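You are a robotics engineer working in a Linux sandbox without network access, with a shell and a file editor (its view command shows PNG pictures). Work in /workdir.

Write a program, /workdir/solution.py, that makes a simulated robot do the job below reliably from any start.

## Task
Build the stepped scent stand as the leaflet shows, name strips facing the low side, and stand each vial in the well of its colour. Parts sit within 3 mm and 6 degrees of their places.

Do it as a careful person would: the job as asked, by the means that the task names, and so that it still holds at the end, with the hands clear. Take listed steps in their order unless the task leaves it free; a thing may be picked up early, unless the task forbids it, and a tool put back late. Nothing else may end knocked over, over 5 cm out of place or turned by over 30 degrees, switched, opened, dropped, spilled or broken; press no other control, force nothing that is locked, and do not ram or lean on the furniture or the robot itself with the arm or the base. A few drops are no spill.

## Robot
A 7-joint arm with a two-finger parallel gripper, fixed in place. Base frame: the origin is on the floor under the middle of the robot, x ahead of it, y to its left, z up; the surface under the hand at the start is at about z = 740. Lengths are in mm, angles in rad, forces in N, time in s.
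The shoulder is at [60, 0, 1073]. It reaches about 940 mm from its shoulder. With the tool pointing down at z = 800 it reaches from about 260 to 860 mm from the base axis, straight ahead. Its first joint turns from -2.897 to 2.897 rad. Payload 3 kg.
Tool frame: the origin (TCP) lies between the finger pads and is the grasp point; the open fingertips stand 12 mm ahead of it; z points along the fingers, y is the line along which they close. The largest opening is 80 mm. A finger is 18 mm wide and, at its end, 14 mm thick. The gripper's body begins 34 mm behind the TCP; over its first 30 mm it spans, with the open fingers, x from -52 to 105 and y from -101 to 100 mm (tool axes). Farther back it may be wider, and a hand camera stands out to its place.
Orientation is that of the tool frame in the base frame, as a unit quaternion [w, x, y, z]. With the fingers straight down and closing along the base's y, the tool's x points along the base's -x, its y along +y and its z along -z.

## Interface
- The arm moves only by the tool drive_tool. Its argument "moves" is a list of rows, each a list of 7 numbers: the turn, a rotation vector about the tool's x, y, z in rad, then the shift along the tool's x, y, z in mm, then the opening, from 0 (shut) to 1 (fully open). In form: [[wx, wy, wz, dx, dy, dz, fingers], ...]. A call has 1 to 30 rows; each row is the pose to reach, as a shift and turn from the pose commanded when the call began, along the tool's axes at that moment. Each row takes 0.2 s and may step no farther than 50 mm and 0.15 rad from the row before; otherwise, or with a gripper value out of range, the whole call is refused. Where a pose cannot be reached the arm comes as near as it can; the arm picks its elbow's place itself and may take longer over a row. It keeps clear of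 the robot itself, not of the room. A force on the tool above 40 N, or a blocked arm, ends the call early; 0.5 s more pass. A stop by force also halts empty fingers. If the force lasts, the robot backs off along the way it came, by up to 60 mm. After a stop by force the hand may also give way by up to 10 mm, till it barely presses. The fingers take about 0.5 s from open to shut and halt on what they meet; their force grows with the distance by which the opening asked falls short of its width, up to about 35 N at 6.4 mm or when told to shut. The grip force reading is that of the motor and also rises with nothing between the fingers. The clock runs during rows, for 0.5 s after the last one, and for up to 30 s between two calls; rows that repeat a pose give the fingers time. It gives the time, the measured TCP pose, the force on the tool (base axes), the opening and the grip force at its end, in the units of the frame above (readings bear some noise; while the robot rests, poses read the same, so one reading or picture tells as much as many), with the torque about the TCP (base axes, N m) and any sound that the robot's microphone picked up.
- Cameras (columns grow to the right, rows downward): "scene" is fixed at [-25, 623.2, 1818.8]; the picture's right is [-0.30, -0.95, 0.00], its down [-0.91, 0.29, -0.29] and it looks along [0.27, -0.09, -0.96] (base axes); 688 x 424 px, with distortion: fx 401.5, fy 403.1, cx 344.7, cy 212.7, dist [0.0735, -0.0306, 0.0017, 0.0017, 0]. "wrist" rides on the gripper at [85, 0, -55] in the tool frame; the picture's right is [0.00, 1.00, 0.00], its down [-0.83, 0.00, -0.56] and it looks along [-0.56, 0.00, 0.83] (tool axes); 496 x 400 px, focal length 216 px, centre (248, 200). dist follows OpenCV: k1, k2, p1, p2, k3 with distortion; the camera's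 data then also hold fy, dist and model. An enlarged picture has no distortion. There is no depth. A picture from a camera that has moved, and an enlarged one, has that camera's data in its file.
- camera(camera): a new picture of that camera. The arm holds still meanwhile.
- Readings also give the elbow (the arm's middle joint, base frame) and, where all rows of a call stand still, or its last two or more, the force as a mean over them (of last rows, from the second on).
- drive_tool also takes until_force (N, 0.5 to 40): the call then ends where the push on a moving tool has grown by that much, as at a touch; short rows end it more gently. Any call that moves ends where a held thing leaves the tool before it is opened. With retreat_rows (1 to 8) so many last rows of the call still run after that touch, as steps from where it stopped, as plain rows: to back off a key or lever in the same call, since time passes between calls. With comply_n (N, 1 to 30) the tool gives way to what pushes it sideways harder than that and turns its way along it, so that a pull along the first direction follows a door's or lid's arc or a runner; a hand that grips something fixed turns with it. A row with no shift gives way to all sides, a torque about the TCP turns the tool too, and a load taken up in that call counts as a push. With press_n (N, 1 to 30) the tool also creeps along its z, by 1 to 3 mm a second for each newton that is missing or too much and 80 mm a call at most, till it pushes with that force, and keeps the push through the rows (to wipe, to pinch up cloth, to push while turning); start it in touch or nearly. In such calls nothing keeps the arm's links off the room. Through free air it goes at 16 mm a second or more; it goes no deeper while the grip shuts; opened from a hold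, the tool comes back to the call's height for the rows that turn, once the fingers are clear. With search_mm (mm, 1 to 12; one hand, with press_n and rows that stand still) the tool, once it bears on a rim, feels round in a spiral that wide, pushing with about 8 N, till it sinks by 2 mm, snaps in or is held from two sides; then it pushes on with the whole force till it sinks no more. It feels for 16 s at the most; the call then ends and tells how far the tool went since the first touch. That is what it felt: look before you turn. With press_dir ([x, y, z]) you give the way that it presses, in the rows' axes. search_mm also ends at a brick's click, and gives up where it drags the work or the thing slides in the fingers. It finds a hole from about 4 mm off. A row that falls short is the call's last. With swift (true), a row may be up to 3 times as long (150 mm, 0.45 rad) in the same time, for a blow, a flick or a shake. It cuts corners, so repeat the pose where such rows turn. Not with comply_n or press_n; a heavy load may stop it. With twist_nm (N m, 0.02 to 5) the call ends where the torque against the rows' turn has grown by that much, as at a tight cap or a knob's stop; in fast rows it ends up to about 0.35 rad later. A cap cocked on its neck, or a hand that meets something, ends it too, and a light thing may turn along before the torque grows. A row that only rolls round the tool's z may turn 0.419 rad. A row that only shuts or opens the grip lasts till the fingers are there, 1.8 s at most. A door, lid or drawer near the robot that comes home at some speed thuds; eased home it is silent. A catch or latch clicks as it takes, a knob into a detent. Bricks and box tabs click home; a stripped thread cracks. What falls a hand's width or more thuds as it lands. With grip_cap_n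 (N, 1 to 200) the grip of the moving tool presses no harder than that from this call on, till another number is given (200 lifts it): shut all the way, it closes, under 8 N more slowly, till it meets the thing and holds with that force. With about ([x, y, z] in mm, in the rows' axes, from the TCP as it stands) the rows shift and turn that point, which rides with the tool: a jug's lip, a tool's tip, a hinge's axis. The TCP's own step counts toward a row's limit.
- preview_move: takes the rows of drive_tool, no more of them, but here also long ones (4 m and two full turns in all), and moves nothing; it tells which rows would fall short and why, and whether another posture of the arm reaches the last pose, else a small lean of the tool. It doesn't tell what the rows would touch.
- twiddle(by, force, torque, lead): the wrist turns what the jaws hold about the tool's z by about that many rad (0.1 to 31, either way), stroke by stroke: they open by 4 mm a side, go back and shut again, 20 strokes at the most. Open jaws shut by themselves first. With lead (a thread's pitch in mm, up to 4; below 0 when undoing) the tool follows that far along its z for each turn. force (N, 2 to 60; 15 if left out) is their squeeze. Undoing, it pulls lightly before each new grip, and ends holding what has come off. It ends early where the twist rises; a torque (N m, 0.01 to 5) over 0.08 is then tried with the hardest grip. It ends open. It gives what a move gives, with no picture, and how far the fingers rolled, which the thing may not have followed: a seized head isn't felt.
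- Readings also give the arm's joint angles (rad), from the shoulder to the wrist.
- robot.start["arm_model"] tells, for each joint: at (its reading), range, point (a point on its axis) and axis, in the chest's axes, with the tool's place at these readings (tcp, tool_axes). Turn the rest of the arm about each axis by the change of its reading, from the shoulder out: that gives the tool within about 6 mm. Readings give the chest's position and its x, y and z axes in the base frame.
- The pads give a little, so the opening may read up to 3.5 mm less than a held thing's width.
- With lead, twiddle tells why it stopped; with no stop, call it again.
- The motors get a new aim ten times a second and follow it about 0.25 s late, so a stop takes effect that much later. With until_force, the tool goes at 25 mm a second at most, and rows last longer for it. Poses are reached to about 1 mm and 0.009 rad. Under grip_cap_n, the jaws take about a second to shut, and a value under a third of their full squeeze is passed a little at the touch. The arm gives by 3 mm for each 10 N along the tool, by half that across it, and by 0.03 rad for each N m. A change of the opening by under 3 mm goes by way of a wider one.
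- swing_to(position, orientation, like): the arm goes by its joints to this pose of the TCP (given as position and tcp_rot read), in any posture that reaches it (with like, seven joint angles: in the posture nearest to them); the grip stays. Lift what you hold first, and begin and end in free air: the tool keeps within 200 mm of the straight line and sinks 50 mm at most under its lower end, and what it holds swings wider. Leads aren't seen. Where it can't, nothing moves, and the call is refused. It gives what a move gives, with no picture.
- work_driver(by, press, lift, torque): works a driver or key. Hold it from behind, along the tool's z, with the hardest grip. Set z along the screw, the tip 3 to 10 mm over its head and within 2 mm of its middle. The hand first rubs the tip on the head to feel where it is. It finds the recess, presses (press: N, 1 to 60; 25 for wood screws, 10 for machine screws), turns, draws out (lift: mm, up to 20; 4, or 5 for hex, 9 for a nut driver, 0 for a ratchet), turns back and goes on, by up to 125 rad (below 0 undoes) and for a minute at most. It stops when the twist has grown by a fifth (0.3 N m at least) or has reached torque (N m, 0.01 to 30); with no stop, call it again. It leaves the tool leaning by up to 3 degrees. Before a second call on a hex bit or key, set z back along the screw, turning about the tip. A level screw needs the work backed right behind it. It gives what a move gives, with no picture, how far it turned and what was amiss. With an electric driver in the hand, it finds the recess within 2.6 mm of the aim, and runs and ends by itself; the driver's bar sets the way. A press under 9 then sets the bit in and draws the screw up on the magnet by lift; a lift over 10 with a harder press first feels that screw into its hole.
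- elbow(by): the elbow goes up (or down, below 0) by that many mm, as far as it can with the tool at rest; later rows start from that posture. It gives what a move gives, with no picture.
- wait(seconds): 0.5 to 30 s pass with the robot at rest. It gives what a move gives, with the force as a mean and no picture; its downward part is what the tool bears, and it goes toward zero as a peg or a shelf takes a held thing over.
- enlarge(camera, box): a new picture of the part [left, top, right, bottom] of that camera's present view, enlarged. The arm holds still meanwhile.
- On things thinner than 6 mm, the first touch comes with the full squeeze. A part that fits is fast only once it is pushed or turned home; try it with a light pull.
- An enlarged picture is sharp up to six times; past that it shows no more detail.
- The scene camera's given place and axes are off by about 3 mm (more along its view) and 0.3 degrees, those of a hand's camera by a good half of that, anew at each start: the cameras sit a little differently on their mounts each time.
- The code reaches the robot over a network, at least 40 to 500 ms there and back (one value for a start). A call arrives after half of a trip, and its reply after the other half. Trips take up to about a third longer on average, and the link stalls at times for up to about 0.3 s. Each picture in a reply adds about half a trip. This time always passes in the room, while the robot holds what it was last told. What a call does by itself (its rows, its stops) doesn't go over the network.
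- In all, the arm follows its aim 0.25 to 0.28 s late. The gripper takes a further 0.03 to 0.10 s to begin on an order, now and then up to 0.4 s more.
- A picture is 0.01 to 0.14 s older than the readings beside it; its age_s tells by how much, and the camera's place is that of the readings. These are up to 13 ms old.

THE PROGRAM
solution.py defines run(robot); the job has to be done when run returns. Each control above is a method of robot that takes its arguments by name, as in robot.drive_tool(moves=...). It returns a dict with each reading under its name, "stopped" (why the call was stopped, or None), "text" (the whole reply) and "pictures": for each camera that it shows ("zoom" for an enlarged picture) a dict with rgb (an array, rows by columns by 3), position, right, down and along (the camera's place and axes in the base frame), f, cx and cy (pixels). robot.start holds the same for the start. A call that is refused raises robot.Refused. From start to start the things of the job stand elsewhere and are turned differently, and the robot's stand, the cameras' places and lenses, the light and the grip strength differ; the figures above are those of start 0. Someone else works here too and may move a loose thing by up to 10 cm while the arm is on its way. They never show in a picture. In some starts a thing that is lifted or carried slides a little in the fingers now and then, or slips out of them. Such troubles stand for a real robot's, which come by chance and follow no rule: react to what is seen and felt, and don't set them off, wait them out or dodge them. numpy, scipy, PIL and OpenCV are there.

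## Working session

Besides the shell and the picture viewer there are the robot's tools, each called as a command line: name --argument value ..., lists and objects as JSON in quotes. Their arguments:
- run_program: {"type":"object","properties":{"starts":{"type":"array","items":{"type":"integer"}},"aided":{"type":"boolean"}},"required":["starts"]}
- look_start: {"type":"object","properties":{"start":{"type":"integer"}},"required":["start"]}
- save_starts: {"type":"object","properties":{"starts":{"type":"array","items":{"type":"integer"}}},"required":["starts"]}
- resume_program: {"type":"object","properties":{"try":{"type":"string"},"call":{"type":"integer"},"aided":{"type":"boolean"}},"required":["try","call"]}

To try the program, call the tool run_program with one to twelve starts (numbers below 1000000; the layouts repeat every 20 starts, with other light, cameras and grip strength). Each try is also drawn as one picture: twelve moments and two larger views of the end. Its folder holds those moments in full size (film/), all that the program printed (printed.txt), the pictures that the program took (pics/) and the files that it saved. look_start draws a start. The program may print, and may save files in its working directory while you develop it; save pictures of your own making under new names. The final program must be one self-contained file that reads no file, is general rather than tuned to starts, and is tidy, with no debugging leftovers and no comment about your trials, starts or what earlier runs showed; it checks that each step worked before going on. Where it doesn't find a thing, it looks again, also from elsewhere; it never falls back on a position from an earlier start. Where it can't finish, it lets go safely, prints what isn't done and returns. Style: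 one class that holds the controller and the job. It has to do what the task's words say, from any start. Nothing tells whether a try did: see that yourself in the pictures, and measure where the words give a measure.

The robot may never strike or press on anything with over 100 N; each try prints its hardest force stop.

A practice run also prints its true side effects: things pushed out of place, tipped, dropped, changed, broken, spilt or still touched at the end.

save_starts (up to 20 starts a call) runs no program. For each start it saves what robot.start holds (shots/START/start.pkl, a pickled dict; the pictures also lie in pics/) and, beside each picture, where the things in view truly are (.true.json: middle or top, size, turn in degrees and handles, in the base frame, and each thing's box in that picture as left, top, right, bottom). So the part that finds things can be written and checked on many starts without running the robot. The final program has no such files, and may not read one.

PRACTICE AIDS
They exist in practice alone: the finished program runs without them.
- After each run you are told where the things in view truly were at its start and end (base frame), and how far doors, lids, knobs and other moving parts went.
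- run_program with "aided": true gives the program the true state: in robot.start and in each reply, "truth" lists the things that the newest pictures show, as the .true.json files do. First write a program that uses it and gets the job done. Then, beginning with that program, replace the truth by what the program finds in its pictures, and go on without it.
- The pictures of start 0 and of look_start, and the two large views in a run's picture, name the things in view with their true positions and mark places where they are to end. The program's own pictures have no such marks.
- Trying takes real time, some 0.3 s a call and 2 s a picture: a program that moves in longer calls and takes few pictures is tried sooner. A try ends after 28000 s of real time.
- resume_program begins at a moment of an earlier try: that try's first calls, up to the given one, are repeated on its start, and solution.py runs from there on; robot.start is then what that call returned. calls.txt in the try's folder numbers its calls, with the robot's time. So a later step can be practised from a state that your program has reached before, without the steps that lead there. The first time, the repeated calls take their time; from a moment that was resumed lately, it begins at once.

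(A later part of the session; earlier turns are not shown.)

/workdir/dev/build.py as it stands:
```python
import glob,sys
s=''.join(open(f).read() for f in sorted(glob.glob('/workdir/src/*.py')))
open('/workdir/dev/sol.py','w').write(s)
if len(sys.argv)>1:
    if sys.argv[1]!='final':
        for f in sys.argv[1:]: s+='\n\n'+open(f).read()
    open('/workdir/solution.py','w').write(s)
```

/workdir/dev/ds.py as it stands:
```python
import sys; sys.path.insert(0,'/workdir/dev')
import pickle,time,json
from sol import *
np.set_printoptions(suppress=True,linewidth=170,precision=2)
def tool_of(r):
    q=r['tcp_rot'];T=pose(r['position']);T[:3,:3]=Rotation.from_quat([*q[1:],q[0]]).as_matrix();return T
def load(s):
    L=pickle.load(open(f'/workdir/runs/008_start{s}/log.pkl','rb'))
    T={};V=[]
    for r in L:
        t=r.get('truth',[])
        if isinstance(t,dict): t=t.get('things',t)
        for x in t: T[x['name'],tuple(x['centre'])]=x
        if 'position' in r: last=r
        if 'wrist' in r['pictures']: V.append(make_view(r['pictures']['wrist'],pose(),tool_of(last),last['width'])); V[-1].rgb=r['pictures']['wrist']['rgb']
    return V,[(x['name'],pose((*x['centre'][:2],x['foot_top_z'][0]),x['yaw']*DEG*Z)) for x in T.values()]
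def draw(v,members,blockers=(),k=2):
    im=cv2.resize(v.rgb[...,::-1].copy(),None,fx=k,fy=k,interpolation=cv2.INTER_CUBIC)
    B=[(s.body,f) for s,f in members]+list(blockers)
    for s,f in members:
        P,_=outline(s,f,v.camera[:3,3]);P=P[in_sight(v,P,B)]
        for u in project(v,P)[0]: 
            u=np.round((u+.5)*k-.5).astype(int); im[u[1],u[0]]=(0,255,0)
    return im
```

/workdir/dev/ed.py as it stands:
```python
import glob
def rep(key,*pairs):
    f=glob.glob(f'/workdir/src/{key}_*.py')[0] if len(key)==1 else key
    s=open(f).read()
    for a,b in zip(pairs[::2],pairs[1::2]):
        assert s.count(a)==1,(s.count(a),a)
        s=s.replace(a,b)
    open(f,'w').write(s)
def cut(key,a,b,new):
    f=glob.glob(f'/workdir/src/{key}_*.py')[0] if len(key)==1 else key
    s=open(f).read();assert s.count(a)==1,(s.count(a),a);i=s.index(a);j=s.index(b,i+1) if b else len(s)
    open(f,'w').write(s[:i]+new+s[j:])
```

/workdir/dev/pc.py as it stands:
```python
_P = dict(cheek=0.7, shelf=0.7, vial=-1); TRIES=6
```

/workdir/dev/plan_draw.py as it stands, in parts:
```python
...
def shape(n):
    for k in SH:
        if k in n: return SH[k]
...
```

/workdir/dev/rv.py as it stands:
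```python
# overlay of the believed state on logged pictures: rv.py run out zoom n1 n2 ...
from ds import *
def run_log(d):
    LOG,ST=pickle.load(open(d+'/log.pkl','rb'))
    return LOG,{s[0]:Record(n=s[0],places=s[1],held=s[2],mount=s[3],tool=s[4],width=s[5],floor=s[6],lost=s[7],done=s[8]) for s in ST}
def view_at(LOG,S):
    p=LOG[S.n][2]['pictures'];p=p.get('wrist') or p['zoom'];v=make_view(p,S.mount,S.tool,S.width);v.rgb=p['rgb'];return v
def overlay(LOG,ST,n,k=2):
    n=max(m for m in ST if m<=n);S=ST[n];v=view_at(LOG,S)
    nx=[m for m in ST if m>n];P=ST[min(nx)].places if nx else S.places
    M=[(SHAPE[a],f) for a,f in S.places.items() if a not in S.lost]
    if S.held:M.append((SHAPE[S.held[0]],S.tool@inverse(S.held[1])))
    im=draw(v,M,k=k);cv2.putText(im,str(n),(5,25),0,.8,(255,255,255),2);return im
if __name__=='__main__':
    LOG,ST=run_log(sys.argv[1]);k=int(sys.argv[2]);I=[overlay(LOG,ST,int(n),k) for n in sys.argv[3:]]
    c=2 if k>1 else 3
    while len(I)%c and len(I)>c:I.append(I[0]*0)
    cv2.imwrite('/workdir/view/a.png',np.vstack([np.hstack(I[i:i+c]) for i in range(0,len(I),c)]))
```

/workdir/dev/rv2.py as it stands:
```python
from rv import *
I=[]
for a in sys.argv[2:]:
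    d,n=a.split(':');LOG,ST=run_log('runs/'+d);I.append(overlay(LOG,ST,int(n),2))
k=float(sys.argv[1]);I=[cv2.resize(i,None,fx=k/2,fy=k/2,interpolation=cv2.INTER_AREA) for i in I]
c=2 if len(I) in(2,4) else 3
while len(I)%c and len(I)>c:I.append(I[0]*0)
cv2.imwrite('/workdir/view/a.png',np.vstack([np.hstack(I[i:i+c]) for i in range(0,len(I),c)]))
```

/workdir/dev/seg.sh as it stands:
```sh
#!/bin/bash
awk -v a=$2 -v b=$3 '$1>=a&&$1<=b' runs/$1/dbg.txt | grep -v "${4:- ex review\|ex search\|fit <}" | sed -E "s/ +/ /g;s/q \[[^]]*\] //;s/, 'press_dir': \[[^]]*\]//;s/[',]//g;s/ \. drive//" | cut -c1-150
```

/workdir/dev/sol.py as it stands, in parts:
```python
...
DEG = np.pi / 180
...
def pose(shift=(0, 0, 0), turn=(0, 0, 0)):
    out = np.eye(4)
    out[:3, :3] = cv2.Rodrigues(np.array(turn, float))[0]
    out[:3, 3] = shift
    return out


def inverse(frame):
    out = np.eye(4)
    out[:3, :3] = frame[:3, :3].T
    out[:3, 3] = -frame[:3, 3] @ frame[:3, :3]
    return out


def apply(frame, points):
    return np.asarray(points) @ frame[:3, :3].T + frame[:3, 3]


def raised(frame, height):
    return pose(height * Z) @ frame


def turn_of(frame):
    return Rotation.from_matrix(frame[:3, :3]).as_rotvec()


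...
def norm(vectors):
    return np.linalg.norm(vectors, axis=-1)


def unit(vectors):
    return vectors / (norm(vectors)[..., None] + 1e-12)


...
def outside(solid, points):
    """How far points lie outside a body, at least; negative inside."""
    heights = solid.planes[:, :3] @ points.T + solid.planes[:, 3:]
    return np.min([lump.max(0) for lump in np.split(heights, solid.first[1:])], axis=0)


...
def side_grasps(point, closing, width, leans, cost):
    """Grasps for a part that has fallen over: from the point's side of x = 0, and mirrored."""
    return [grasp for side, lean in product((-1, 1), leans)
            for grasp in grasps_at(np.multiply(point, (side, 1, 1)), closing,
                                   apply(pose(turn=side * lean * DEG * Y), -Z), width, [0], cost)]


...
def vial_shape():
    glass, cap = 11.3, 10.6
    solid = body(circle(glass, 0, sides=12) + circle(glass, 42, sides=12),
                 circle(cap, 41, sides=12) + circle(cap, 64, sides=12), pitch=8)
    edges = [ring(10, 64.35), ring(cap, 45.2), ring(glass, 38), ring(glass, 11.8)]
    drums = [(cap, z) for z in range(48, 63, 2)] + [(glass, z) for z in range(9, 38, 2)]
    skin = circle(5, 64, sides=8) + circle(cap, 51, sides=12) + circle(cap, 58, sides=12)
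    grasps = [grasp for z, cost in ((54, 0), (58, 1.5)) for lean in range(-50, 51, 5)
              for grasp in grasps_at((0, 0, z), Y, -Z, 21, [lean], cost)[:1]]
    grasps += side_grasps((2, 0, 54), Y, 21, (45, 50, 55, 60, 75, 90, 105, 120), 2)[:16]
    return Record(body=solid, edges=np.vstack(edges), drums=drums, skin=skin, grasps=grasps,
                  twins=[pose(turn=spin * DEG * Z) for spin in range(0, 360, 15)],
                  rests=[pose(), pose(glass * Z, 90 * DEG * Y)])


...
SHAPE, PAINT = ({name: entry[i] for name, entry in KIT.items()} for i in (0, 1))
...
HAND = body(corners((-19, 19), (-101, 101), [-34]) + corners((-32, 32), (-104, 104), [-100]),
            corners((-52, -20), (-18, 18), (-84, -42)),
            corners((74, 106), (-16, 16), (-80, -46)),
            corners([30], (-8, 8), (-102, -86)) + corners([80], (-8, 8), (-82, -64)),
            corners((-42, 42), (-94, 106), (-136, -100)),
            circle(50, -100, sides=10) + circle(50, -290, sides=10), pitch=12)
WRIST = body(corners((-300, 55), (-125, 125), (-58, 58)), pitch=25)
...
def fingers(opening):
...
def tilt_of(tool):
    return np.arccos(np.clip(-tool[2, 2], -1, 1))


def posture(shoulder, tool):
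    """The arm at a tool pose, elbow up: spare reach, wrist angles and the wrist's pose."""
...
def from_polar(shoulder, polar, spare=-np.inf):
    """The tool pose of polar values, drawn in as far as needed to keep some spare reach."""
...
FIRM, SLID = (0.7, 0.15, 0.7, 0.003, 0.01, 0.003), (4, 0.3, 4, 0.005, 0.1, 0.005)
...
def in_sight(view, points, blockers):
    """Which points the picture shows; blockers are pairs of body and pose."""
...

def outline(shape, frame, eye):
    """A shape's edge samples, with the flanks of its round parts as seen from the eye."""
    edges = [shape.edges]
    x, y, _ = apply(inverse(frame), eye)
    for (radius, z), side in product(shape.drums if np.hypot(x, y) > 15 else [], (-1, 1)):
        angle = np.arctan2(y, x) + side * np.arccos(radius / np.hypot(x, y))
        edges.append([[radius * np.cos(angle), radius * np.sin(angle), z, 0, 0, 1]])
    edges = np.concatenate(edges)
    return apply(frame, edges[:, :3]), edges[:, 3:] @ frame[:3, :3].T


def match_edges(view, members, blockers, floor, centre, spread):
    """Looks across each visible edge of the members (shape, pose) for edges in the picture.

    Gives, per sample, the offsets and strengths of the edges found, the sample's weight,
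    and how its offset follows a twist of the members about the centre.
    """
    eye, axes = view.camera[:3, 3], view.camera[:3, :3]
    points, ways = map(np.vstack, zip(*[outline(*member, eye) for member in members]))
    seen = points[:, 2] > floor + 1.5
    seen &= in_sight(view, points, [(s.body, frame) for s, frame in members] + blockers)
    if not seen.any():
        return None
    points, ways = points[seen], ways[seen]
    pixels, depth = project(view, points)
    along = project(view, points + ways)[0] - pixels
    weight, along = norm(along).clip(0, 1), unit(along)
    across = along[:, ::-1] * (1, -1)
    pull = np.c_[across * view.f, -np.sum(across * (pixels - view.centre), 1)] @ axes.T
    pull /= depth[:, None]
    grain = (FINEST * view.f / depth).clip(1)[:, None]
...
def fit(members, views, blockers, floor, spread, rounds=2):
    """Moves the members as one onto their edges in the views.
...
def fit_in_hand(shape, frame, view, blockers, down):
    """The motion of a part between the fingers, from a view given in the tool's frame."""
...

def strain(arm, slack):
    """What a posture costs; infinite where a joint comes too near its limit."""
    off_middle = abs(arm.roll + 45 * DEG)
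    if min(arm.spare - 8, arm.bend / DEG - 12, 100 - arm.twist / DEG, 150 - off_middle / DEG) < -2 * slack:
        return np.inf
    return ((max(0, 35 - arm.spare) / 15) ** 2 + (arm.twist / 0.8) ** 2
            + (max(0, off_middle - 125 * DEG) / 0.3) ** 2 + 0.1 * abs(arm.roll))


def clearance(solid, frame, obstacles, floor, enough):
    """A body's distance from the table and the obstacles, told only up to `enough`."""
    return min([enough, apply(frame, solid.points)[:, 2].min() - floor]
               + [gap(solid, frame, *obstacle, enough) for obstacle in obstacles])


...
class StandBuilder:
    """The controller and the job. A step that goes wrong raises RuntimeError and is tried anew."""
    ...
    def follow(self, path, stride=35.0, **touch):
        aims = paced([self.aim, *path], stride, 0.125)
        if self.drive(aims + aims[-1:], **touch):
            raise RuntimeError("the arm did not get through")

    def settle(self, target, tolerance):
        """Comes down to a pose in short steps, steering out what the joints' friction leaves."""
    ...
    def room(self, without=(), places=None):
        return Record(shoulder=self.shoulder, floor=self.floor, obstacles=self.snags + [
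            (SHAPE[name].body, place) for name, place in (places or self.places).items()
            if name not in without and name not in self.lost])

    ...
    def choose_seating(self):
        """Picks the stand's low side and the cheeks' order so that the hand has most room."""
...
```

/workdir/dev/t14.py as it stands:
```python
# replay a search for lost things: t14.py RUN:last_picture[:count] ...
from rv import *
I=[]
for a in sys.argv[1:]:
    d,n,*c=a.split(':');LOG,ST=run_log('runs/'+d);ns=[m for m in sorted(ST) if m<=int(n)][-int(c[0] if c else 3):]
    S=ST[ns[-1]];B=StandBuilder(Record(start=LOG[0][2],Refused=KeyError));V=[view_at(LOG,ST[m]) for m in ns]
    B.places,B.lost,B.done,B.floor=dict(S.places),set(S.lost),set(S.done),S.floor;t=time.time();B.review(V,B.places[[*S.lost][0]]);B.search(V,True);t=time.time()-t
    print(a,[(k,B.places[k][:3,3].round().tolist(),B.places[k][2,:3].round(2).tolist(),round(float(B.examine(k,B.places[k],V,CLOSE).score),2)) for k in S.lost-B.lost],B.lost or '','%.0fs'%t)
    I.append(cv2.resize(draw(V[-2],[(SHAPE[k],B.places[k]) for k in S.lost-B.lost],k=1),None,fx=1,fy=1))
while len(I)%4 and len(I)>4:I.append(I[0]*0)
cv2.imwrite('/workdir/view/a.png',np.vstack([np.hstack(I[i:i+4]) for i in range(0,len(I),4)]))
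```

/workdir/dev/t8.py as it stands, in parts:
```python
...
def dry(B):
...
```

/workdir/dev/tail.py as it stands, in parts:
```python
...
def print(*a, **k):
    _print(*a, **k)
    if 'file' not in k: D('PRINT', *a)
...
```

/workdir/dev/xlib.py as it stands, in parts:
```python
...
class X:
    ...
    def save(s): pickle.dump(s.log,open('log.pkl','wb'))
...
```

```bash
cd /workdir; dev/seg.sh 018_start64 147 199 " ex \|settled"; python3 dev/rv2.py 1 018_start64:{152,154,163,199}
```

```text
147 8 {until_force: 5} [54.8 545.7 753.8] F [0.1 -0.4 1.4] w 67.7 t 233.2 
147 lowered None over -0.2 [ -1.5 0.1 -23.7] [-0.2 0.1 -0. ]
149 2 [55.0 545.8 753.8] F [-0.1 1.1 -0.4] w 43.9 t 235.0 
150 12 [56.5 544.3 863.7] F [-0.2 0.3 -0.3] w 43.9 t 238.0 
150 PUT top note shelf seat
151 22 [288.1 374.4 917.8] F [-0.6 0.1 -1.0] w 43.9 t 243.3 
152 SLID 0.92 184 [-6.2 -0. 8.5] [ 0.2 23.1 -0.1]
153 7 {until_force: 6} [288.2 364.3 887.9] F [0.6 0.3 -1.5] w 43.9 t 247.1 
154 fit <hand> 0.80 196 [ 0.5 -0. 0.9] [-0. 0.6 0. ]
155 1 [288.5 364.3 883.6] F [-0.1 -0.7 -1.5] w 43.9 t 249.3 
156 1 [289.9 363.7 881.4] F [-0.3 -0.9 -0.2] w 43.9 t 250.1 
157 1 [289.5 364.6 881.1] F [0.6 0.2 -1.0] w 43.9 t 250.8 
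158 12 {until_force: 8 comply_n: 1.5} [289.8 365.4 866.9] F [-0.2 -1.4 1.5] w 43.9 t 253.3 stopped in row 10: the force on the tool changed by as much
158 lowered None over 9.4 [ 0.3 0.8 -14.2] [0.2 0.2 0. ]
159 8 {press_n: 8 comply_n: 1.5} [290.6 365.3 866.7] F [-1.0 -0.7 6.4] w 43.9 t 255.4 
159 PRINT At the top note shelf: the top note shelf does not go in.
159 PUT top note shelf seat
160 9 [289.9 365.0 914.5] F [0.6 0.9 -2.0] w 43.9 t 257.9 
161 . elbow 0 {by: 100} [289.9 365.1 914.5] F [-0.3 0.7 -0.9] w 43.9 t 258.8 
162 . elbow 0 {by: 100} [289.9 365.1 914.5] F [-0.9 -0.5 -0.3] w 43.9 t 259.7 
163 . elbow 0 {by: 100} [289.9 365.1 914.5] F [0.5 -0.7 -0.5] w 43.9 t 260.6 
164 18 [290.8 364.4 1139.5] F [0.8 -0.6 -0.2] w 43.9 t 264.8 
165 . swing 0 {position: [290.8 364.4 1139.5] orientation: [0.12397799585842963 -0.8628468582727788 0.41092706691785863 0.26695262011452137] like: [1.
166 10 [289.4 365.4 922.2] F [0.1 -0.1 -0.8] w 43.9 t 269.1 
167 fit <hand> 0.77 196 [ 0. -0. 0.2] [-0. 0. 0.]
168 6 {until_force: 6} [289.9 362.9 889.0] F [0.1 0.6 -1.4] w 43.9 t 272.6 
169 fit <hand> 0.78 197 [-0.4 -0. -0.1] [ 0. -0. -0.]
170 1 [290.6 364.6 884.5] F [0.5 0.7 -0.7] w 43.9 t 274.9 
171 1 [291.3 364.7 880.4] F [-0.5 0.8 -1.9] w 43.9 t 275.8 
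172 1 [291.1 365.0 881.3] F [0.0 -1.2 -1.2] w 43.9 t 276.6 
173 12 {until_force: 8 comply_n: 1.5} [291.3 364.7 866.9] F [1.0 -0.6 1.1] w 43.9 t 279.1 stopped in row 10: the force on the tool changed by as much 
173 lowered None over 9.5 [ 0.2 -0.3 -14.4] [0.2 0.1 0.1]
174 8 {press_n: 8 comply_n: 1.5} [291.8 364.4 866.6] F [1.2 0.0 6.1] w 43.9 t 281.2 
174 PRINT At the top note shelf: the top note shelf does not go in.
174 PUT top note shelf seat
175 9 [290.3 364.8 914.3] F [0.4 -0.1 -0.5] w 43.9 t 283.6 
176 2 [289.0 364.7 921.7] F [0.1 -0.4 -0.9] w 43.9 t 284.6 
177 fit <hand> 0.79 197 [ 0. -0. 0.6] [-0. 0.1 0. ]
178 6 {until_force: 6} [291.3 363.5 888.1] F [0.8 0.3 -1.0] w 43.9 t 288.2 
179 fit <hand> 0.79 197 [-0.5 -0. -0.1] [ 0. -0.1 -0. ]
180 1 [292.3 364.0 884.5] F [0.4 0.2 -0.9] w 43.9 t 290.6 
181 1 [292.3 363.1 881.0] F [0.6 -1.2 -1.2] w 43.9 t 291.3 
182 1 [291.3 364.1 880.8] F [-0.2 0.0 -0.3] w 43.9 t 292.1 
183 12 {until_force: 8 comply_n: 1.5} [291.6 363.9 866.8] F [0.0 -0.7 -0.5] w 43.9 t 294.6 stopped in row 10: the force on the tool changed by as much
183 lowered None over 9.3 [ 0.3 -0.2 -14. ] [0.3 0.2 0.1]
184 8 {press_n: 8 comply_n: 1.5} [292.3 363.9 866.0] F [-0.9 0.2 7.6] w 43.9 t 296.7 
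184 PRINT At the top note shelf: the top note shelf does not go in.
184 PRINT At the top note shelf: there is no room to set the top note shelf down.
184 PUT top note shelf seat
185 9 [291.3 362.7 913.1] F [-0.1 0.1 -0.8] w 43.9 t 300.2 
186 4 [290.0 365.0 922.3] F [-0.2 0.1 -1.1] w 43.9 t 301.6 
187 fit <hand> 0.75 197 [-0.4 -0. 0.1] [ 0. 0. -0.]
188 6 {until_force: 6} [290.7 363.4 888.2] F [0.1 0.6 -1.4] w 43.9 t 305.4 
189 fit <hand> 0.78 196 [-0.3 -0. 0.3] [-0. 0. -0.]
190 1 [290.8 362.5 883.9] F [0.4 -1.0 -0.9] w 43.9 t 307.7 
191 1 [292.4 363.2 880.6] F [-1.0 -0.4 -1.2] w 43.9 t 308.5 
192 1 [293.5 362.7 881.5] F [-0.2 1.0 -0.6] w 43.9 t 309.5 
193 1 [292.7 362.1 881.0] F [-0.9 -0.2 -1.2] w 43.9 t 310.3 
194 12 {until_force: 8 comply_n: 1.5} [293.4 362.6 865.3] F [0.0 -0.2 -0.5] w 43.9 t 312.7 stopped in row 10: the force on the tool changed by as much
194 lowered None over 7.9 [ 0.7 0.5 -15.7] [0.3 0.1 0.2]
195 8 {press_n: 8 comply_n: 1.5} [293.7 362.7 863.0] F [0.2 -0.7 6.9] w 43.9 t 314.9 
196 fit <hand> 0.79 196 [-0.4 -0. 0.3] [-0. -0. 0.]
197 2 [293.7 362.6 862.9] F [0.1 0.4 0.3] w 55.8 t 317.5 
198 8 [292.9 361.4 900.2] F [-0.1 -0.2 -0.1] w 55.8 t 319.7 
199 PRINT At the top note shelf: the top note shelf is not seen as it was set down.
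```

View /workdir/view/a.png

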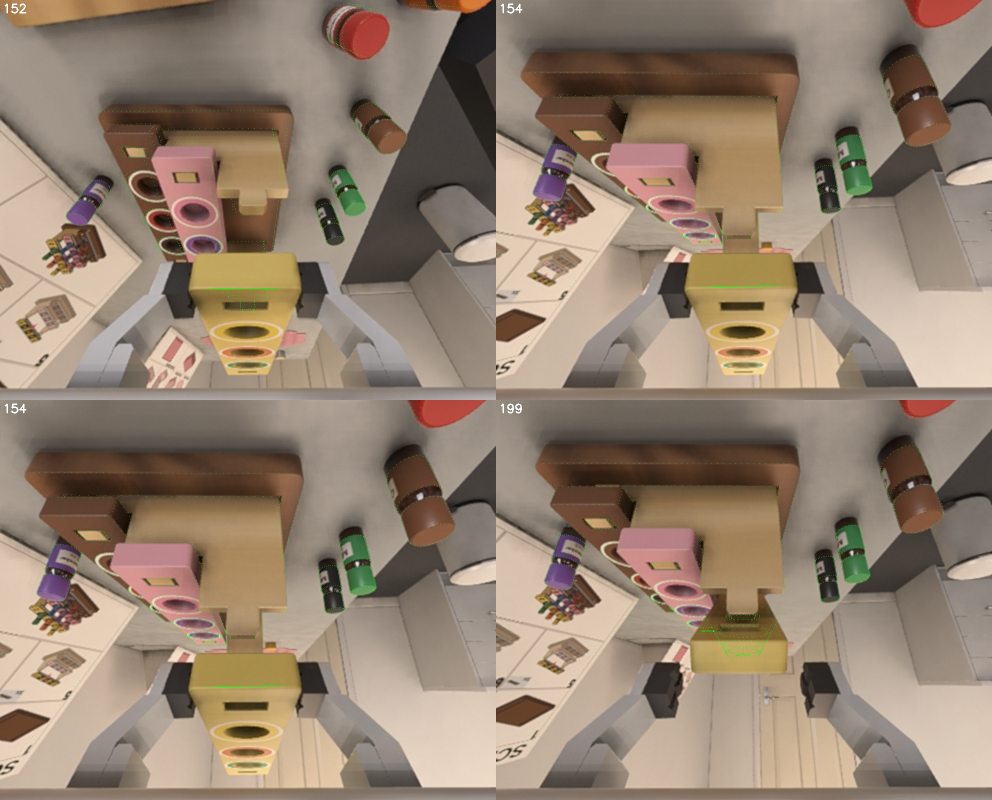

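```bash
cd /workdir; export OMP_NUM_THREADS=1; grep -h "TAKE.*shelf" runs/01[468]*/dbg.txt | sed -E 's/.*\[ *(-?[0-9]+).*/\1/' | sort -n | uniq -c | tr '\n' ';'; echo; grep "TAKE" runs/018_start72/dbg.txt | cut -c1-90; cat > dev/t16.py <<'E'
# planner on a logged state: t16.py RUN:n
from rv import *
import sol
def state(a):
    d,n=a.split(':');LOG,ST=run_log('runs/'+d);S=ST[max(m for m in ST if m<=int(n))]
    B=StandBuilder(Record(start=LOG[0][2],Refused=KeyError));B.places,B.lost,B.done,B.floor=dict(S.places),set(),set(S.done),S.floor
    V=[view_at(LOG,ST[m]) for m in sorted(ST)[:11]];S0=ST[sorted(ST)[11]];things=[(SHAPE[k].body,p) for k,p in S0.places.items()]
    feet=np.vstack([apply(p,b.points)[:,:2] for b,p in things]);B.table=Record(views=V,things=things,rim=ConvexHull(feet).equations)
    return B
def why(B,name,without=()):
    rm=B.room([name,*without]);sh=SHAPE[name];R=[]
    for g,tw in product(sh.grasps,sh.twins):
        t=B.places[name]@tw@g.pose
        if tilt_of(t)>75*DEG:continue
        a=posture(B.shoulder,t)
        if a.spare<-5:continue
        h=clearance(HAND,t,rm.obstacles,rm.floor,15)
        if h<-4:continue
        R.append((round(min(h,a.spare),1),'h',round(h,1),'sp',round(a.spare),'tilt',round(tilt_of(t)/DEG),'bend',round(a.bend/DEG),'tw',round(a.twist/DEG),'roll',round(a.roll/DEG),'wr',round(clearance(WRIST,a.wrist,rm.obstacles,rm.floor,15)),'tips',round(clearance(fingers(g.width+8),t,rm.obstacles,rm.floor-5,6),1)))
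    for r in sorted(R)[::-1][:8]:print(*r)
if __name__=='__main__':
    B=state(sys.argv[1]);why(B,sys.argv[2],sys.argv[3:])
E
python3 dev/t16.py 018_start72:30 "pink vial"; echo; python3 dev/t16.py 018_start72:350 "pink vial"; cat dev/pd2.py
```

```text
      2 -100;      2 -60;      1 -50;      2 -40;      2 -30;      1 -20;      5 -10;     35 0;      2 10;      2 40;      1 60;      1 100;
23 TAKE top note shelf  cost 2.5 [ 0.  0. 14.] tilt 0 0 open 58
52 TAKE blue vial  cost 0.5 [ 0.3  0.  57. ] tilt 5 5 open 45
78 TAKE second cheek  cost 30.6 [  0.  -51.9  36.3] tilt 40 40 open 33
111 TAKE first cheek  cost 7.7 [ 0.  -1.  64.8] tilt 20 20 open 33
145 TAKE base note shelf  cost 0.0 [ 0.  0. 14.] tilt 0 0 open 68
172 TAKE heart note shelf  cost 0.3 [ 0.  0. 14.] tilt 0 0 open 68
202 TAKE top note shelf  cost 0.6 [ 0.  0. 14.] tilt 0 0 open 68
227 TAKE green vial  cost 0.1 [ 0.  0. 57.] tilt 0 0 open 45
250 TAKE orange vial  cost 2.8 [ 0.8  0.  56.9] tilt 15 15 open 45
275 TAKE yellow vial  cost 2.2 [ 0.5  0.  57. ] tilt 10 10 open 45
300 TAKE blue vial  cost 0.4 [ 0.  0. 57.] tilt 0 0 open 45
325 TAKE purple vial  cost 3.5 [ 0.  0. 57.] tilt 0 0 open 45
7.0 h 12.4 sp 7 tilt 60 bend 24 tw 71 roll -95 wr 15 tips 6
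6.0 h 15 sp 6 tilt 55 bend 24 tw 60 roll -105 wr 15 tips 6
5.1 h 5.1 sp 10 tilt 60 bend 3 tw 50 roll -125 wr 8 tips 6
4.6 h 4.6 sp 11 tilt 55 bend 3 tw 33 roll -140 wr 15 tips 6
3.9 h 15 sp 4 tilt 50 bend 26 tw 51 roll -113 wr 15 tips 6
3.8 h 3.8 sp 4 tilt 50 bend 26 tw 51 roll 67 wr 15 tips 6
3.3 h 15 sp 3 tilt 50 bend 26 tw 50 roll -113 wr 15 tips 6
3.3 h 4.4 sp 3 tilt 50 bend 26 tw 50 roll 67 wr 15 tips 6

-0.1 h 0.0 sp 0 tilt 35 bend 31 tw 1 roll -182 wr -51 tips 6
-2.2 h -2.2 sp -1 tilt 35 bend 30 tw 1 roll -182 wr -55 tips 6
-2.4 h -0.9 sp -2 tilt 35 bend 33 tw 16 roll -155 wr -45 tips 6
-2.9 h -2.9 sp -2 tilt 35 bend 33 tw 16 roll 25 wr -45 tips 6
-3.0 h 0.8 sp -3 tilt 35 bend 33 tw 17 roll -208 wr -44 tips 6
-3.2 h -3.1 sp -3 tilt 35 bend 33 tw 16 roll 26 wr -49 tips 6
-3.2 h -3.1 sp -3 tilt 35 bend 33 tw 16 roll -154 wr -49 tips 6
-3.8 h -1.4 sp -4 tilt 35 bend 33 tw 17 roll -209 wr -48 tips 6
from plan_draw import *
L=pickle.load(open('dev/layouts.pkl','rb'))
I=[draw_plan(L[int(s)],s,.55) for s in sys.argv[1:]]
cv2.imwrite('view/a.png',np.hstack(I))
```

```bash
cd /workdir; python3 -c "
from PIL import Image
im=Image.open('runs/018_start72/film.png');print(im.size);w,h=im.size;im.crop((0,int(h*.58),w,h)).save('view/a.png')"
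```

```text
(1280, 1000)
```

View /workdir/view/a.png

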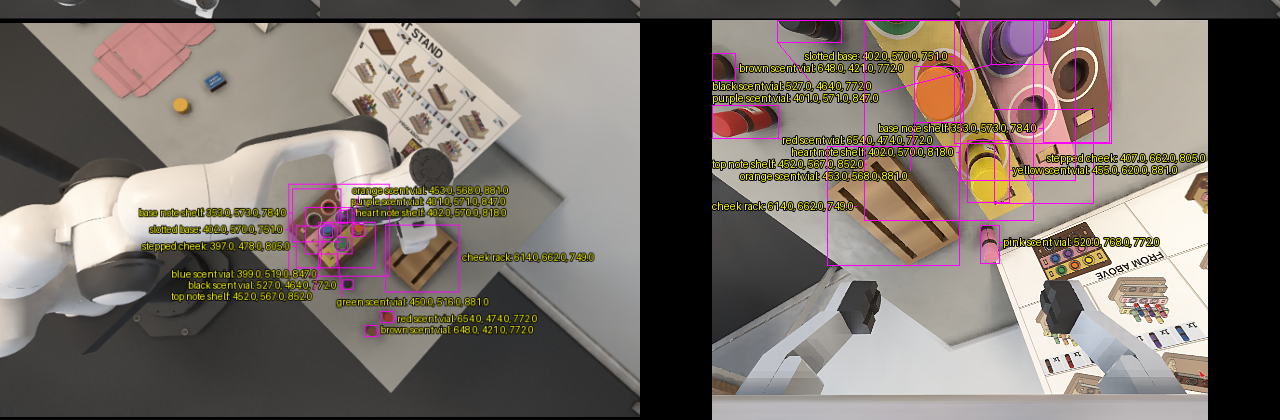

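```bash
cd /workdir; cat > /tmp/x.py <<'E'
def run(robot):
    B=StandBuilder(robot);B.lost=set()
    for lean in ((0,-.6),(.7,-.5)):
      for sp in (20,8,4,2,0,-2,-5):
        t=from_polar(B.shoulder,(0.15,1000,930,0,*lean),sp)
        for _ in range(9): t[:2,3]-=(sp-posture(B.shoulder,t).spare)*unit((t[:3,3]-B.shoulder)[:2])
        try:
            B.follow([raised(t,30)]);B.settle(t,.6)
        except RuntimeError as e:print(e)
        a=posture(B.shoulder,B.tool)
        print(sp,'got %.1f tw %.0f'%(a.spare,a.twist/DEG),(B.tool-t)[:3,3].round(1),'%.1f'%(norm(turn_of(inverse(t)@B.tool))/DEG),np.round(B.joints[2:4],2))
E
python3 dev/build.py /tmp/x.py
```

```text
(no output)
```

run_program --starts '[72]' --aided true

```text
start 72: the program ran to its end; ended at 85 s after 71 calls; force stops 0; side effects: none; picture: runs/019_start72/film.png
truly, at the start (base frame, mm): slotted base middle [402.0, 570.0, 751.0], turned 87.0 degrees; stepped cheek middle [582.0, 662.0, 799.0], turned 1.0 degrees; stepped cheek middle [646.0, 663.0, 799.0], turned 1.0 degrees; base note shelf middle [174.0, 544.0, 748.0], turned -97.0 degrees; brown scent vial middle [648.0, 421.0, 772.0], turned 85.0 degrees; red scent vial middle [654.0, 474.0, 772.0], turned -20.0 degrees; black scent vial middle [527.0, 464.0, 772.0], turned 96.0 degrees; heart note shelf middle [-4.0, 505.0, 748.0], turned 76.0 degrees; pink scent vial middle [520.0, 768.0, 772.0], turned 159.0 degrees; purple scent vial middle [385.0, 725.0, 772.0], turned 169.0 degrees; blue scent vial middle [640.0, 523.0, 772.0], turned -121.0 degrees; top note shelf middle [260.0, 565.0, 748.0], turned -94.0 degrees; yellow scent vial middle [427.0, 402.0, 772.0], turned -70.0 degrees; orange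 scent vial middle [764.0, 441.0, 772.0], turned -11.0 degrees; green scent vial middle [331.0, 420.0, 772.0], turned 17.0 degrees
truly, at the end (base frame, mm): slotted base middle [402.0, 570.0, 751.0], turned 87.0 degrees; stepped cheek middle [582.0, 662.0, 799.0], turned 1.0 degrees; stepped cheek middle [646.0, 663.0, 799.0], turned 1.0 degrees; base note shelf middle [174.0, 544.0, 748.0], turned -97.0 degrees; brown scent vial middle [648.0, 421.0, 772.0], turned 85.0 degrees; red scent vial middle [654.0, 474.0, 772.0], turned -20.0 degrees; black scent vial middle [527.0, 464.0, 772.0], turned 96.0 degrees; heart note shelf middle [-4.0, 505.0, 748.0], turned 76.0 degrees; pink scent vial middle [520.0, 768.0, 772.0], turned 159.0 degrees; purple scent vial middle [385.0, 725.0, 772.0], turned 169.0 degrees; blue scent vial middle [640.0, 523.0, 772.0], turned -121.0 degrees; top note shelf middle [260.0, 565.0, 748.0], turned -94.0 degrees; yellow scent vial middle [427.0, 402.0, 772.0], turned -70.0 degrees; orange scent vial middle [764.0, 441.0, 772.0], turned -11.0 degrees; green scent vial middle [331.0, 420.0, 772.0], turned 17.0 degrees
20 got 20.5 tw 0 [-0.2  0.   0.1] 0.2 [-0.01  0.95]
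8 got 8.3 tw 0 [-0.4  0.4  0.1] 0.2 [-0.01  0.77]
4 got 3.7 tw 0 [-0.   0.7 -0.1] 0.2 [-0.    0.67]
2 got 1.9 tw 0 [-0.3 -0.1 -1.2] 0.3 [0.   0.62]
0 got 0.3 tw 0 [-0.2 -0.3  0. ] 0.2 [-0.    0.52]
the arm did not get through
-2 got 0.1 tw 0 [-1.8  0.4 18. ] 0.2 [-0.    0.44]
-5 got 0.1 tw 0 [-4.4 -1.1  0.7] 0.4 [-0.    0.44]
20 got 19.8 tw 57 [-0.4 -0.2 -0.7] 0.3 [-0.54  0.98]
8 got 7.9 tw 54 [ 0.3 -0.2 -0.4] 0.4 [-0.51  0.8 ]
4 got 4.0 tw 52 [ 0.3 -0.1  0.6] 0.5 [-0.5   0.72]
2 got 1.2 tw 51 [ 0.5 -0.2 -0.4] 0.3 [-0.49  0.63]
0 got 0.7 tw 50 [-0.1 -0.2 -0.4] 0.2 [-0.49  0.58]
-2 got -0.7 tw 50 [-1.  -0.2 -1.2] 0.5 [-0.7   0.53]
the arm did not get through
-5 got -1.2 tw 50 [-3.4 -1.1  6.8] 0.4 [-0.7   0.45]
```

```bash
cd /workdir; grep "ex search\|ex askew\|ex <gen" runs/018_start64/dbg.txt | grep "top note" | tail -1; python3 dev/rv2.py 1 018_start64:{196,202,204,206}
```

```text
206   ex <genexpr> top note shelf [238.3 431.3 820.2] 0.71 944 paint 0.94/0 [-0. -0. -0.] [-0.  0. -0.]
```

View /workdir/view/a.png

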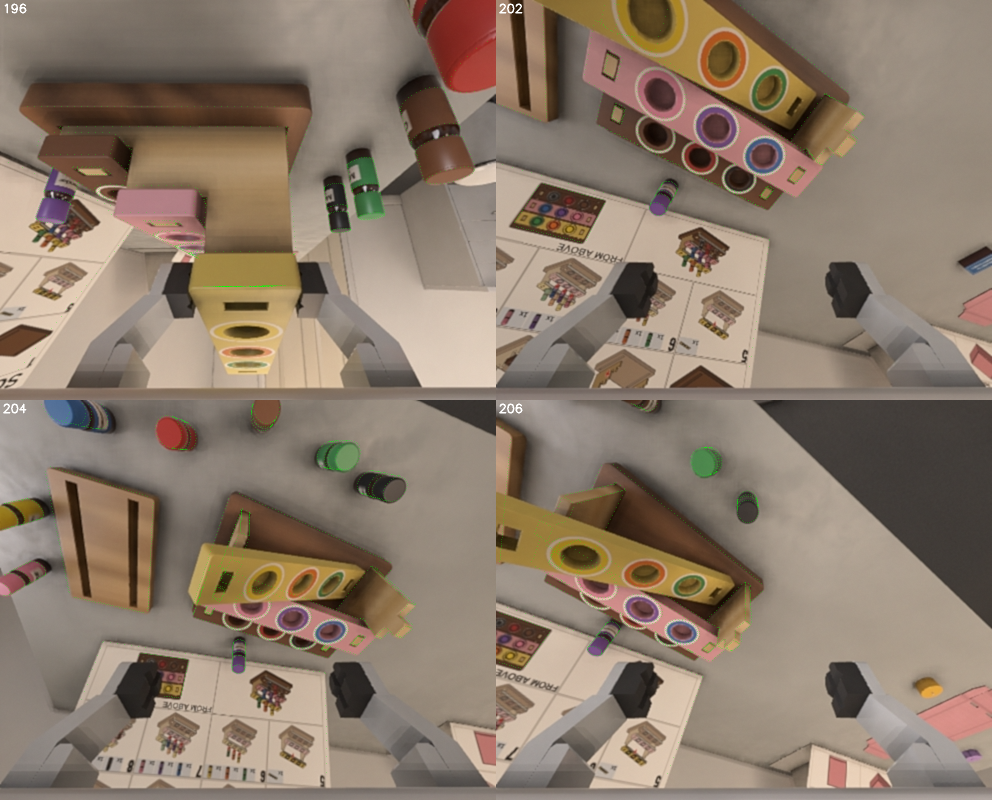

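```bash
cd /workdir; python3 - <<'E'
import sys;sys.path.insert(0,'dev')
from rv import *
LOG,ST=run_log('runs/018_start64')
I=[overlay(LOG,ST,n,4)[640:1600,660:1320] for n in (189,199)]
cv2.imwrite('view/a.png',np.hstack(I))
for n in (148,152,189,196):
  S=ST[n]
  if S.held:
    p=S.tool@inverse(S.held[1]);g=S.places['base']@pose((0,50,104));m=inverse(g)@p;print(n,m[:3,3].round(1),(turn_of(m)/DEG).round(1),S.held[1][:3,3].round(1))
E
```

```text
152 [-5.5 -1.2 13.7] [-0.1 23.3 -0.5] [-111.4   -0.    18. ]
189 [ 0.4 -0.5 25.6] [-0.   0.1 -0.1] [-113.4    0.1   18.9]
196 [-1.1 -2.3  1.9] [-0.3 -0.7 -0. ] [-113.9    0.1   19. ]
```

View /workdir/view/a.png

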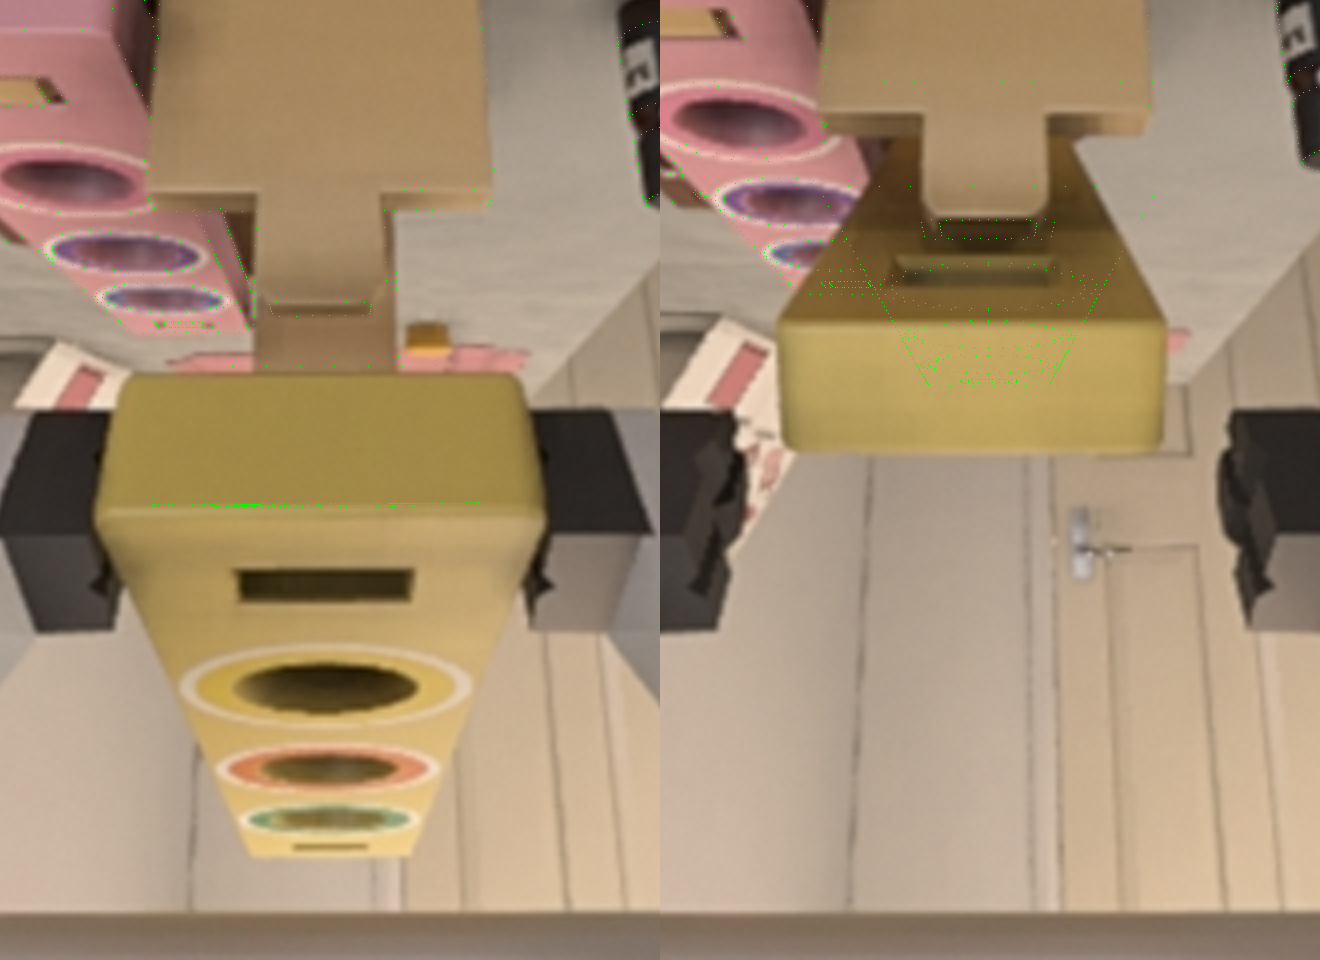

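```bash
cd /workdir/dev; export OMP_NUM_THREADS=1; cat t12.py; cat > /tmp/e3.py <<'E'
from ed import *
cut('d','def outline(','def match_edges','''def outline(shape, frame, eye):
    """A shape's edge samples that the eye does not merely graze, and the flanks of its round parts."""
    x, y, _ = eye = apply(inverse(frame), eye)
    points = shape.edges[:, :3]
    edges = [shape.edges[outside(shape.body, points + 12 * unit(eye - points)) > 0.8]]
    for (radius, z), side in product(shape.drums if np.hypot(x, y) > 15 else [], (-1, 1)):
        angle = np.arctan2(y, x) + side * np.arccos(radius / np.hypot(x, y))
        edges.append([[radius * np.cos(angle), radius * np.sin(angle), z, 0, 0, 1]])
    edges = np.concatenate(edges)
    return apply(frame, edges[:, :3]), edges[:, 3:] @ frame[:3, :3].T


''')
rep('d','''    seen = points[:, 2] > floor + 1.5
    seen &= in_sight(view, points, [(s.body, frame) for s, frame in members] + blockers)
''','''    seen = points[:, 2] > floor + 1.5
    if seen.any():
        seen &= in_sight(view, points, [(s.body, frame) for s, frame in members] + blockers)
''')
cut('e','def strain(','def clearance','''def strain(arm, slack):
    """What a posture costs; infinite where a joint comes too near its limit."""
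    off_middle = abs(arm.roll + 45 * DEG)
    if min(arm.spare - 3, arm.bend / DEG - 12, 100 - arm.twist / DEG, 150 - off_middle / DEG) < -2 * slack:
        return np.inf
    return ((max(0, 35 - arm.spare) / 15) ** 2 + (max(0, 10 - arm.spare) / 2) ** 2
            + (arm.twist / 0.8) ** 2 + (max(0, off_middle - 125 * DEG) / 0.3) ** 2 + 0.1 * abs(arm.roll))


''')
rep('b','''    grasps += side_grasps((2, 0, 54)''','''    grasps += [Record(pose=grasp.pose @ pose(-4 * Z), width=21, cost=5)  # with the fingertips, for reach
               for grasp in grasps if grasp.cost == 0 and grasp.pose[2, 2] > -0.8]
    grasps += side_grasps((2, 0, 54)''')
E
PYTHONPATH=. python3 /tmp/e3.py; cd ..; python3 dev/build.py; cat > dev/t12.py <<'E'
# in-hand scan: at each picture with a held part, start from the pose believed at the first picture's *prior*
from rv import *
import sol
for d in sys.argv[1:]:
    LOG,ST=run_log(d);prev=None;out=[];cnt=0
    for n in sorted(ST):
        S=ST[n]
        if not S.held:prev=None;continue
        name=S.held[0];sh=SHAPE[name]
        if prev is None:
            prev=min((g.pose for g in sh.grasps),key=lambda p:norm((p-S.held[1])[:3]@(0,0,60,1)).sum()+norm((p-S.held[1])[:3]@(60,0,0,1)).sum())
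            if '018_start64' in d and n==152:prev=[g.pose for g in sh.grasps if norm(g.pose[:3,3]-(-100.5,0,14.5))<.2 and g.pose[0,0]*S.held[1][0,0]>0][0]
        v=view_at(LOG,S);back=inverse(S.tool);v.camera=back@v.camera
        bl=[(SHAPE[k].body,back@p) for k,p in S.places.items() if k not in S.lost]
        fr=inverse(prev);f0=fit([(sh,fr)],[v],bl,-np.inf,FIRM,3);m=fit_in_hand(sh,fr,v,bl,-S.tool[2,:3]);f1=fit([(sh,m@fr)],[v],bl,-np.inf,FIRM)
        cnt+=1;dm=inverse(f0.motion)@m
        if norm(dm[:3,3])>1 or norm(turn_of(dm))>.02 or norm(turn_of(m))>.03 or norm(m[:3,3])>2:
            print(d[5:],n,name[:6],name[-5:],m[:3,3].round(1)[[0,2]],round(turn_of(m)[1]/DEG,1),'firm %.2f/%d now %.2f/%d'%(f0.score,f0.amount,f1.score,f1.amount),flush=True)
        prev=prev@inverse(m)
E
(python3 dev/t12.py runs/018_start6* >/tmp/o1 &  python3 dev/t12.py runs/018_start7* runs/016_start44 > /tmp/o2; wait); cat /tmp/o1 /tmp/o2
```

```text
# in-hand pose of logged pictures by many starts, relative to the grasp
from rv import *
def scan(d,ns=None,k=14):
    LOG,ST=run_log(d);first=None;o=[]
    for n in sorted(ST):
        S=ST[n]
        if not S.held:first=None;continue
        if first is None:first=S.held[1]
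        if ns and n not in ns:continue
        v=view_at(LOG,S);back=inverse(S.tool);v.camera=back@v.camera;sh=SHAPE[S.held[0]]
        bl=[(SHAPE[a].body,back@p) for a,p in S.places.items() if a not in S.lost];R=[];rng=np.random.default_rng(0)
        for i in range(k):
            g=pose(rng.normal(size=3)*(6,0,6),Y*rng.normal()*.15) if i else pose()
            for sp in (SLID,FIRM):
                f=fit([(sh,g@inverse(first))],[v],bl,-np.inf,sp,3);g=f.motion@g
            R.append((round(f.score,2),int(f.amount),g[[0,2],3].round(1).tolist(),round(turn_of(g)[1]/DEG,1)))
        R.sort(reverse=True);R2=[r for r in R if abs(r[3]-R[0][3])>1 or norm(np.subtract(r[2],R[0][2]))>2]
        print(n,S.held[0],*R[0],'| next',*(R2[0] if R2 else ()),'| hits',len(R)-len(R2))
if __name__=='__main__':scan(sys.argv[1],list(map(int,sys.argv[2:])))
018_start64 301 yellow  vial [ 0.1 -2.3] 0.6 firm 0.71/84 now 0.74/83
018_start64 412 black   vial [0.8 1.9] 0.7 firm 0.44/95 now 0.56/95
018_start64 439 red vi  vial [ 0.8 -1.7] 0.2 firm 0.59/92 now 0.68/94
018_start65 257 yellow  vial [-1.9  0.3] 1.0 firm 0.67/51 now 0.76/53
018_start65 315 purple  vial [3.1 0.1] -1.1 firm 0.53/84 now 0.62/81
018_start67 69 first  cheek [ 0.8 -0.9] 0.6 firm 0.67/131 now 0.78/130
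018_start70 351 red vi  vial [ 1.8 -0.8] -0.2 firm 0.62/94 now 0.72/95
018_start73 284 purple  vial [ 2. -2.] -0.2 firm 0.68/83 now 0.73/85
018_start73 340 black   vial [ 3. -2.] -1.2 firm 0.50/94 now 0.56/93
018_start73 369 red vi  vial [-1.3 -1.6] 0.4 firm 0.70/90 now 0.73/89
018_start79 47 second cheek [-0.6  2. ] -0.6 firm 0.72/254 now 0.72/255
016_start44 83 second cheek [ 0.9 13.8] 14.6 firm 0.29/129 now 0.69/146
```

```bash
cd /workdir; export OMP_NUM_THREADS=1; cat > dev/t17.py <<'E'
# dry run of the planner from a logged state: t17.py RUN:n ...
from t16 import *
import sol;_c=sol.colours_at
from t8 import dry
sol.colours_at=_c
for a in sys.argv[1:]:
    B=state(a);t=time.time();B.choose_seating();print(a,' '.join(dry(B)),'%.0fs'%(time.time()-t),flush=True)
E
(python3 dev/t17.py 018_start72:30; python3 dev/t14.py 017_start46:144 017_start44:{140,257} 017_start45:194;  python3 dev/t11.py runs/016_start{44,52} runs/018_start{79,73} )> /tmp/o1 & python3 dev/t8.py 0 1 2 3 8 9 11 12 16 17 19 >/tmp/o2; wait; cat /tmp/o1 /tmp/o2
```

```text
018_start72:30 PARK-top:2/0 PARK-pin:28/55 fir:9/20 sec:27/50 23s
017_start46:144 [('heart note shelf', [313.0, 657.0, 752.0], [-0.07, 0.17, 0.98], 0.68)]  9s
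017_start44:140 [('base note shelf', [200.0, 705.0, 755.0], [-0.13, 0.05, 0.99], 0.74)]  9s
017_start44:257 [('top note shelf', [178.0, 633.0, 794.0], [-0.49, 0.0, 0.87], 0.68)]  12s
017_start45:194 [('green vial', [621.0, 265.0, 751.0], [-1.0, -0.0, -0.0], 0.59)]  5s
44  err 1.4 yellow vial leaf [1.1] | low 0.54 0.99 purple vial | paint 0.72 0.85 orange vial | false 0.93 0.44 rack 18s
52  err 1.0 second cheek leaf [9.3] | low 0.47 0.96 second cheek | paint 0.61 0.46 brown vial | false 0.67 0.54 rack 19s
79  err 0.9 heart note shelf leaf [8.1] | low 0.45 0.91 brown vial | paint 0.71 0.65 orange vial | false 0.7 0.19 rack 22s
73  err 0.9 orange vial leaf [1.4] | low 0.53 1.0 black vial | paint 0.72 0.65 orange vial | false 0.54 0.35 rack 22s
0  5+8s
1 fir:16/30 8+9s
2  6+8s
3 DRAG-hea:6/25 7+19s
8 pin:9/20 7+10s
9 PARK-top:1/0 PARK-fir:6/10 fir:14/20 pur:10/30 pin:7/20(!sp4 b0.86 t0.4) 15+20s
11  4+8s
12 PARK-top:2/0 PARK-pin:25/50 sec:9/20 fir:30/50 13+15s
16 top:15/0 gre:7/25 6+10s
17 DRAG-top:0/0 bla:10/30 7+17s
19 PARK-bro:16/30 sec:9/0(!sp4 b1.29 t0.0) blu:15/40 9+11s
```

```bash
cd /workdir; echo '_P = dict(cheek=0.8, shelf=0.7, vial=-1); TRIES=7' > dev/pc.py; python3 dev/build.py dev/tail.py dev/chaos.py dev/pc.py
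```

```text
(no output)
```

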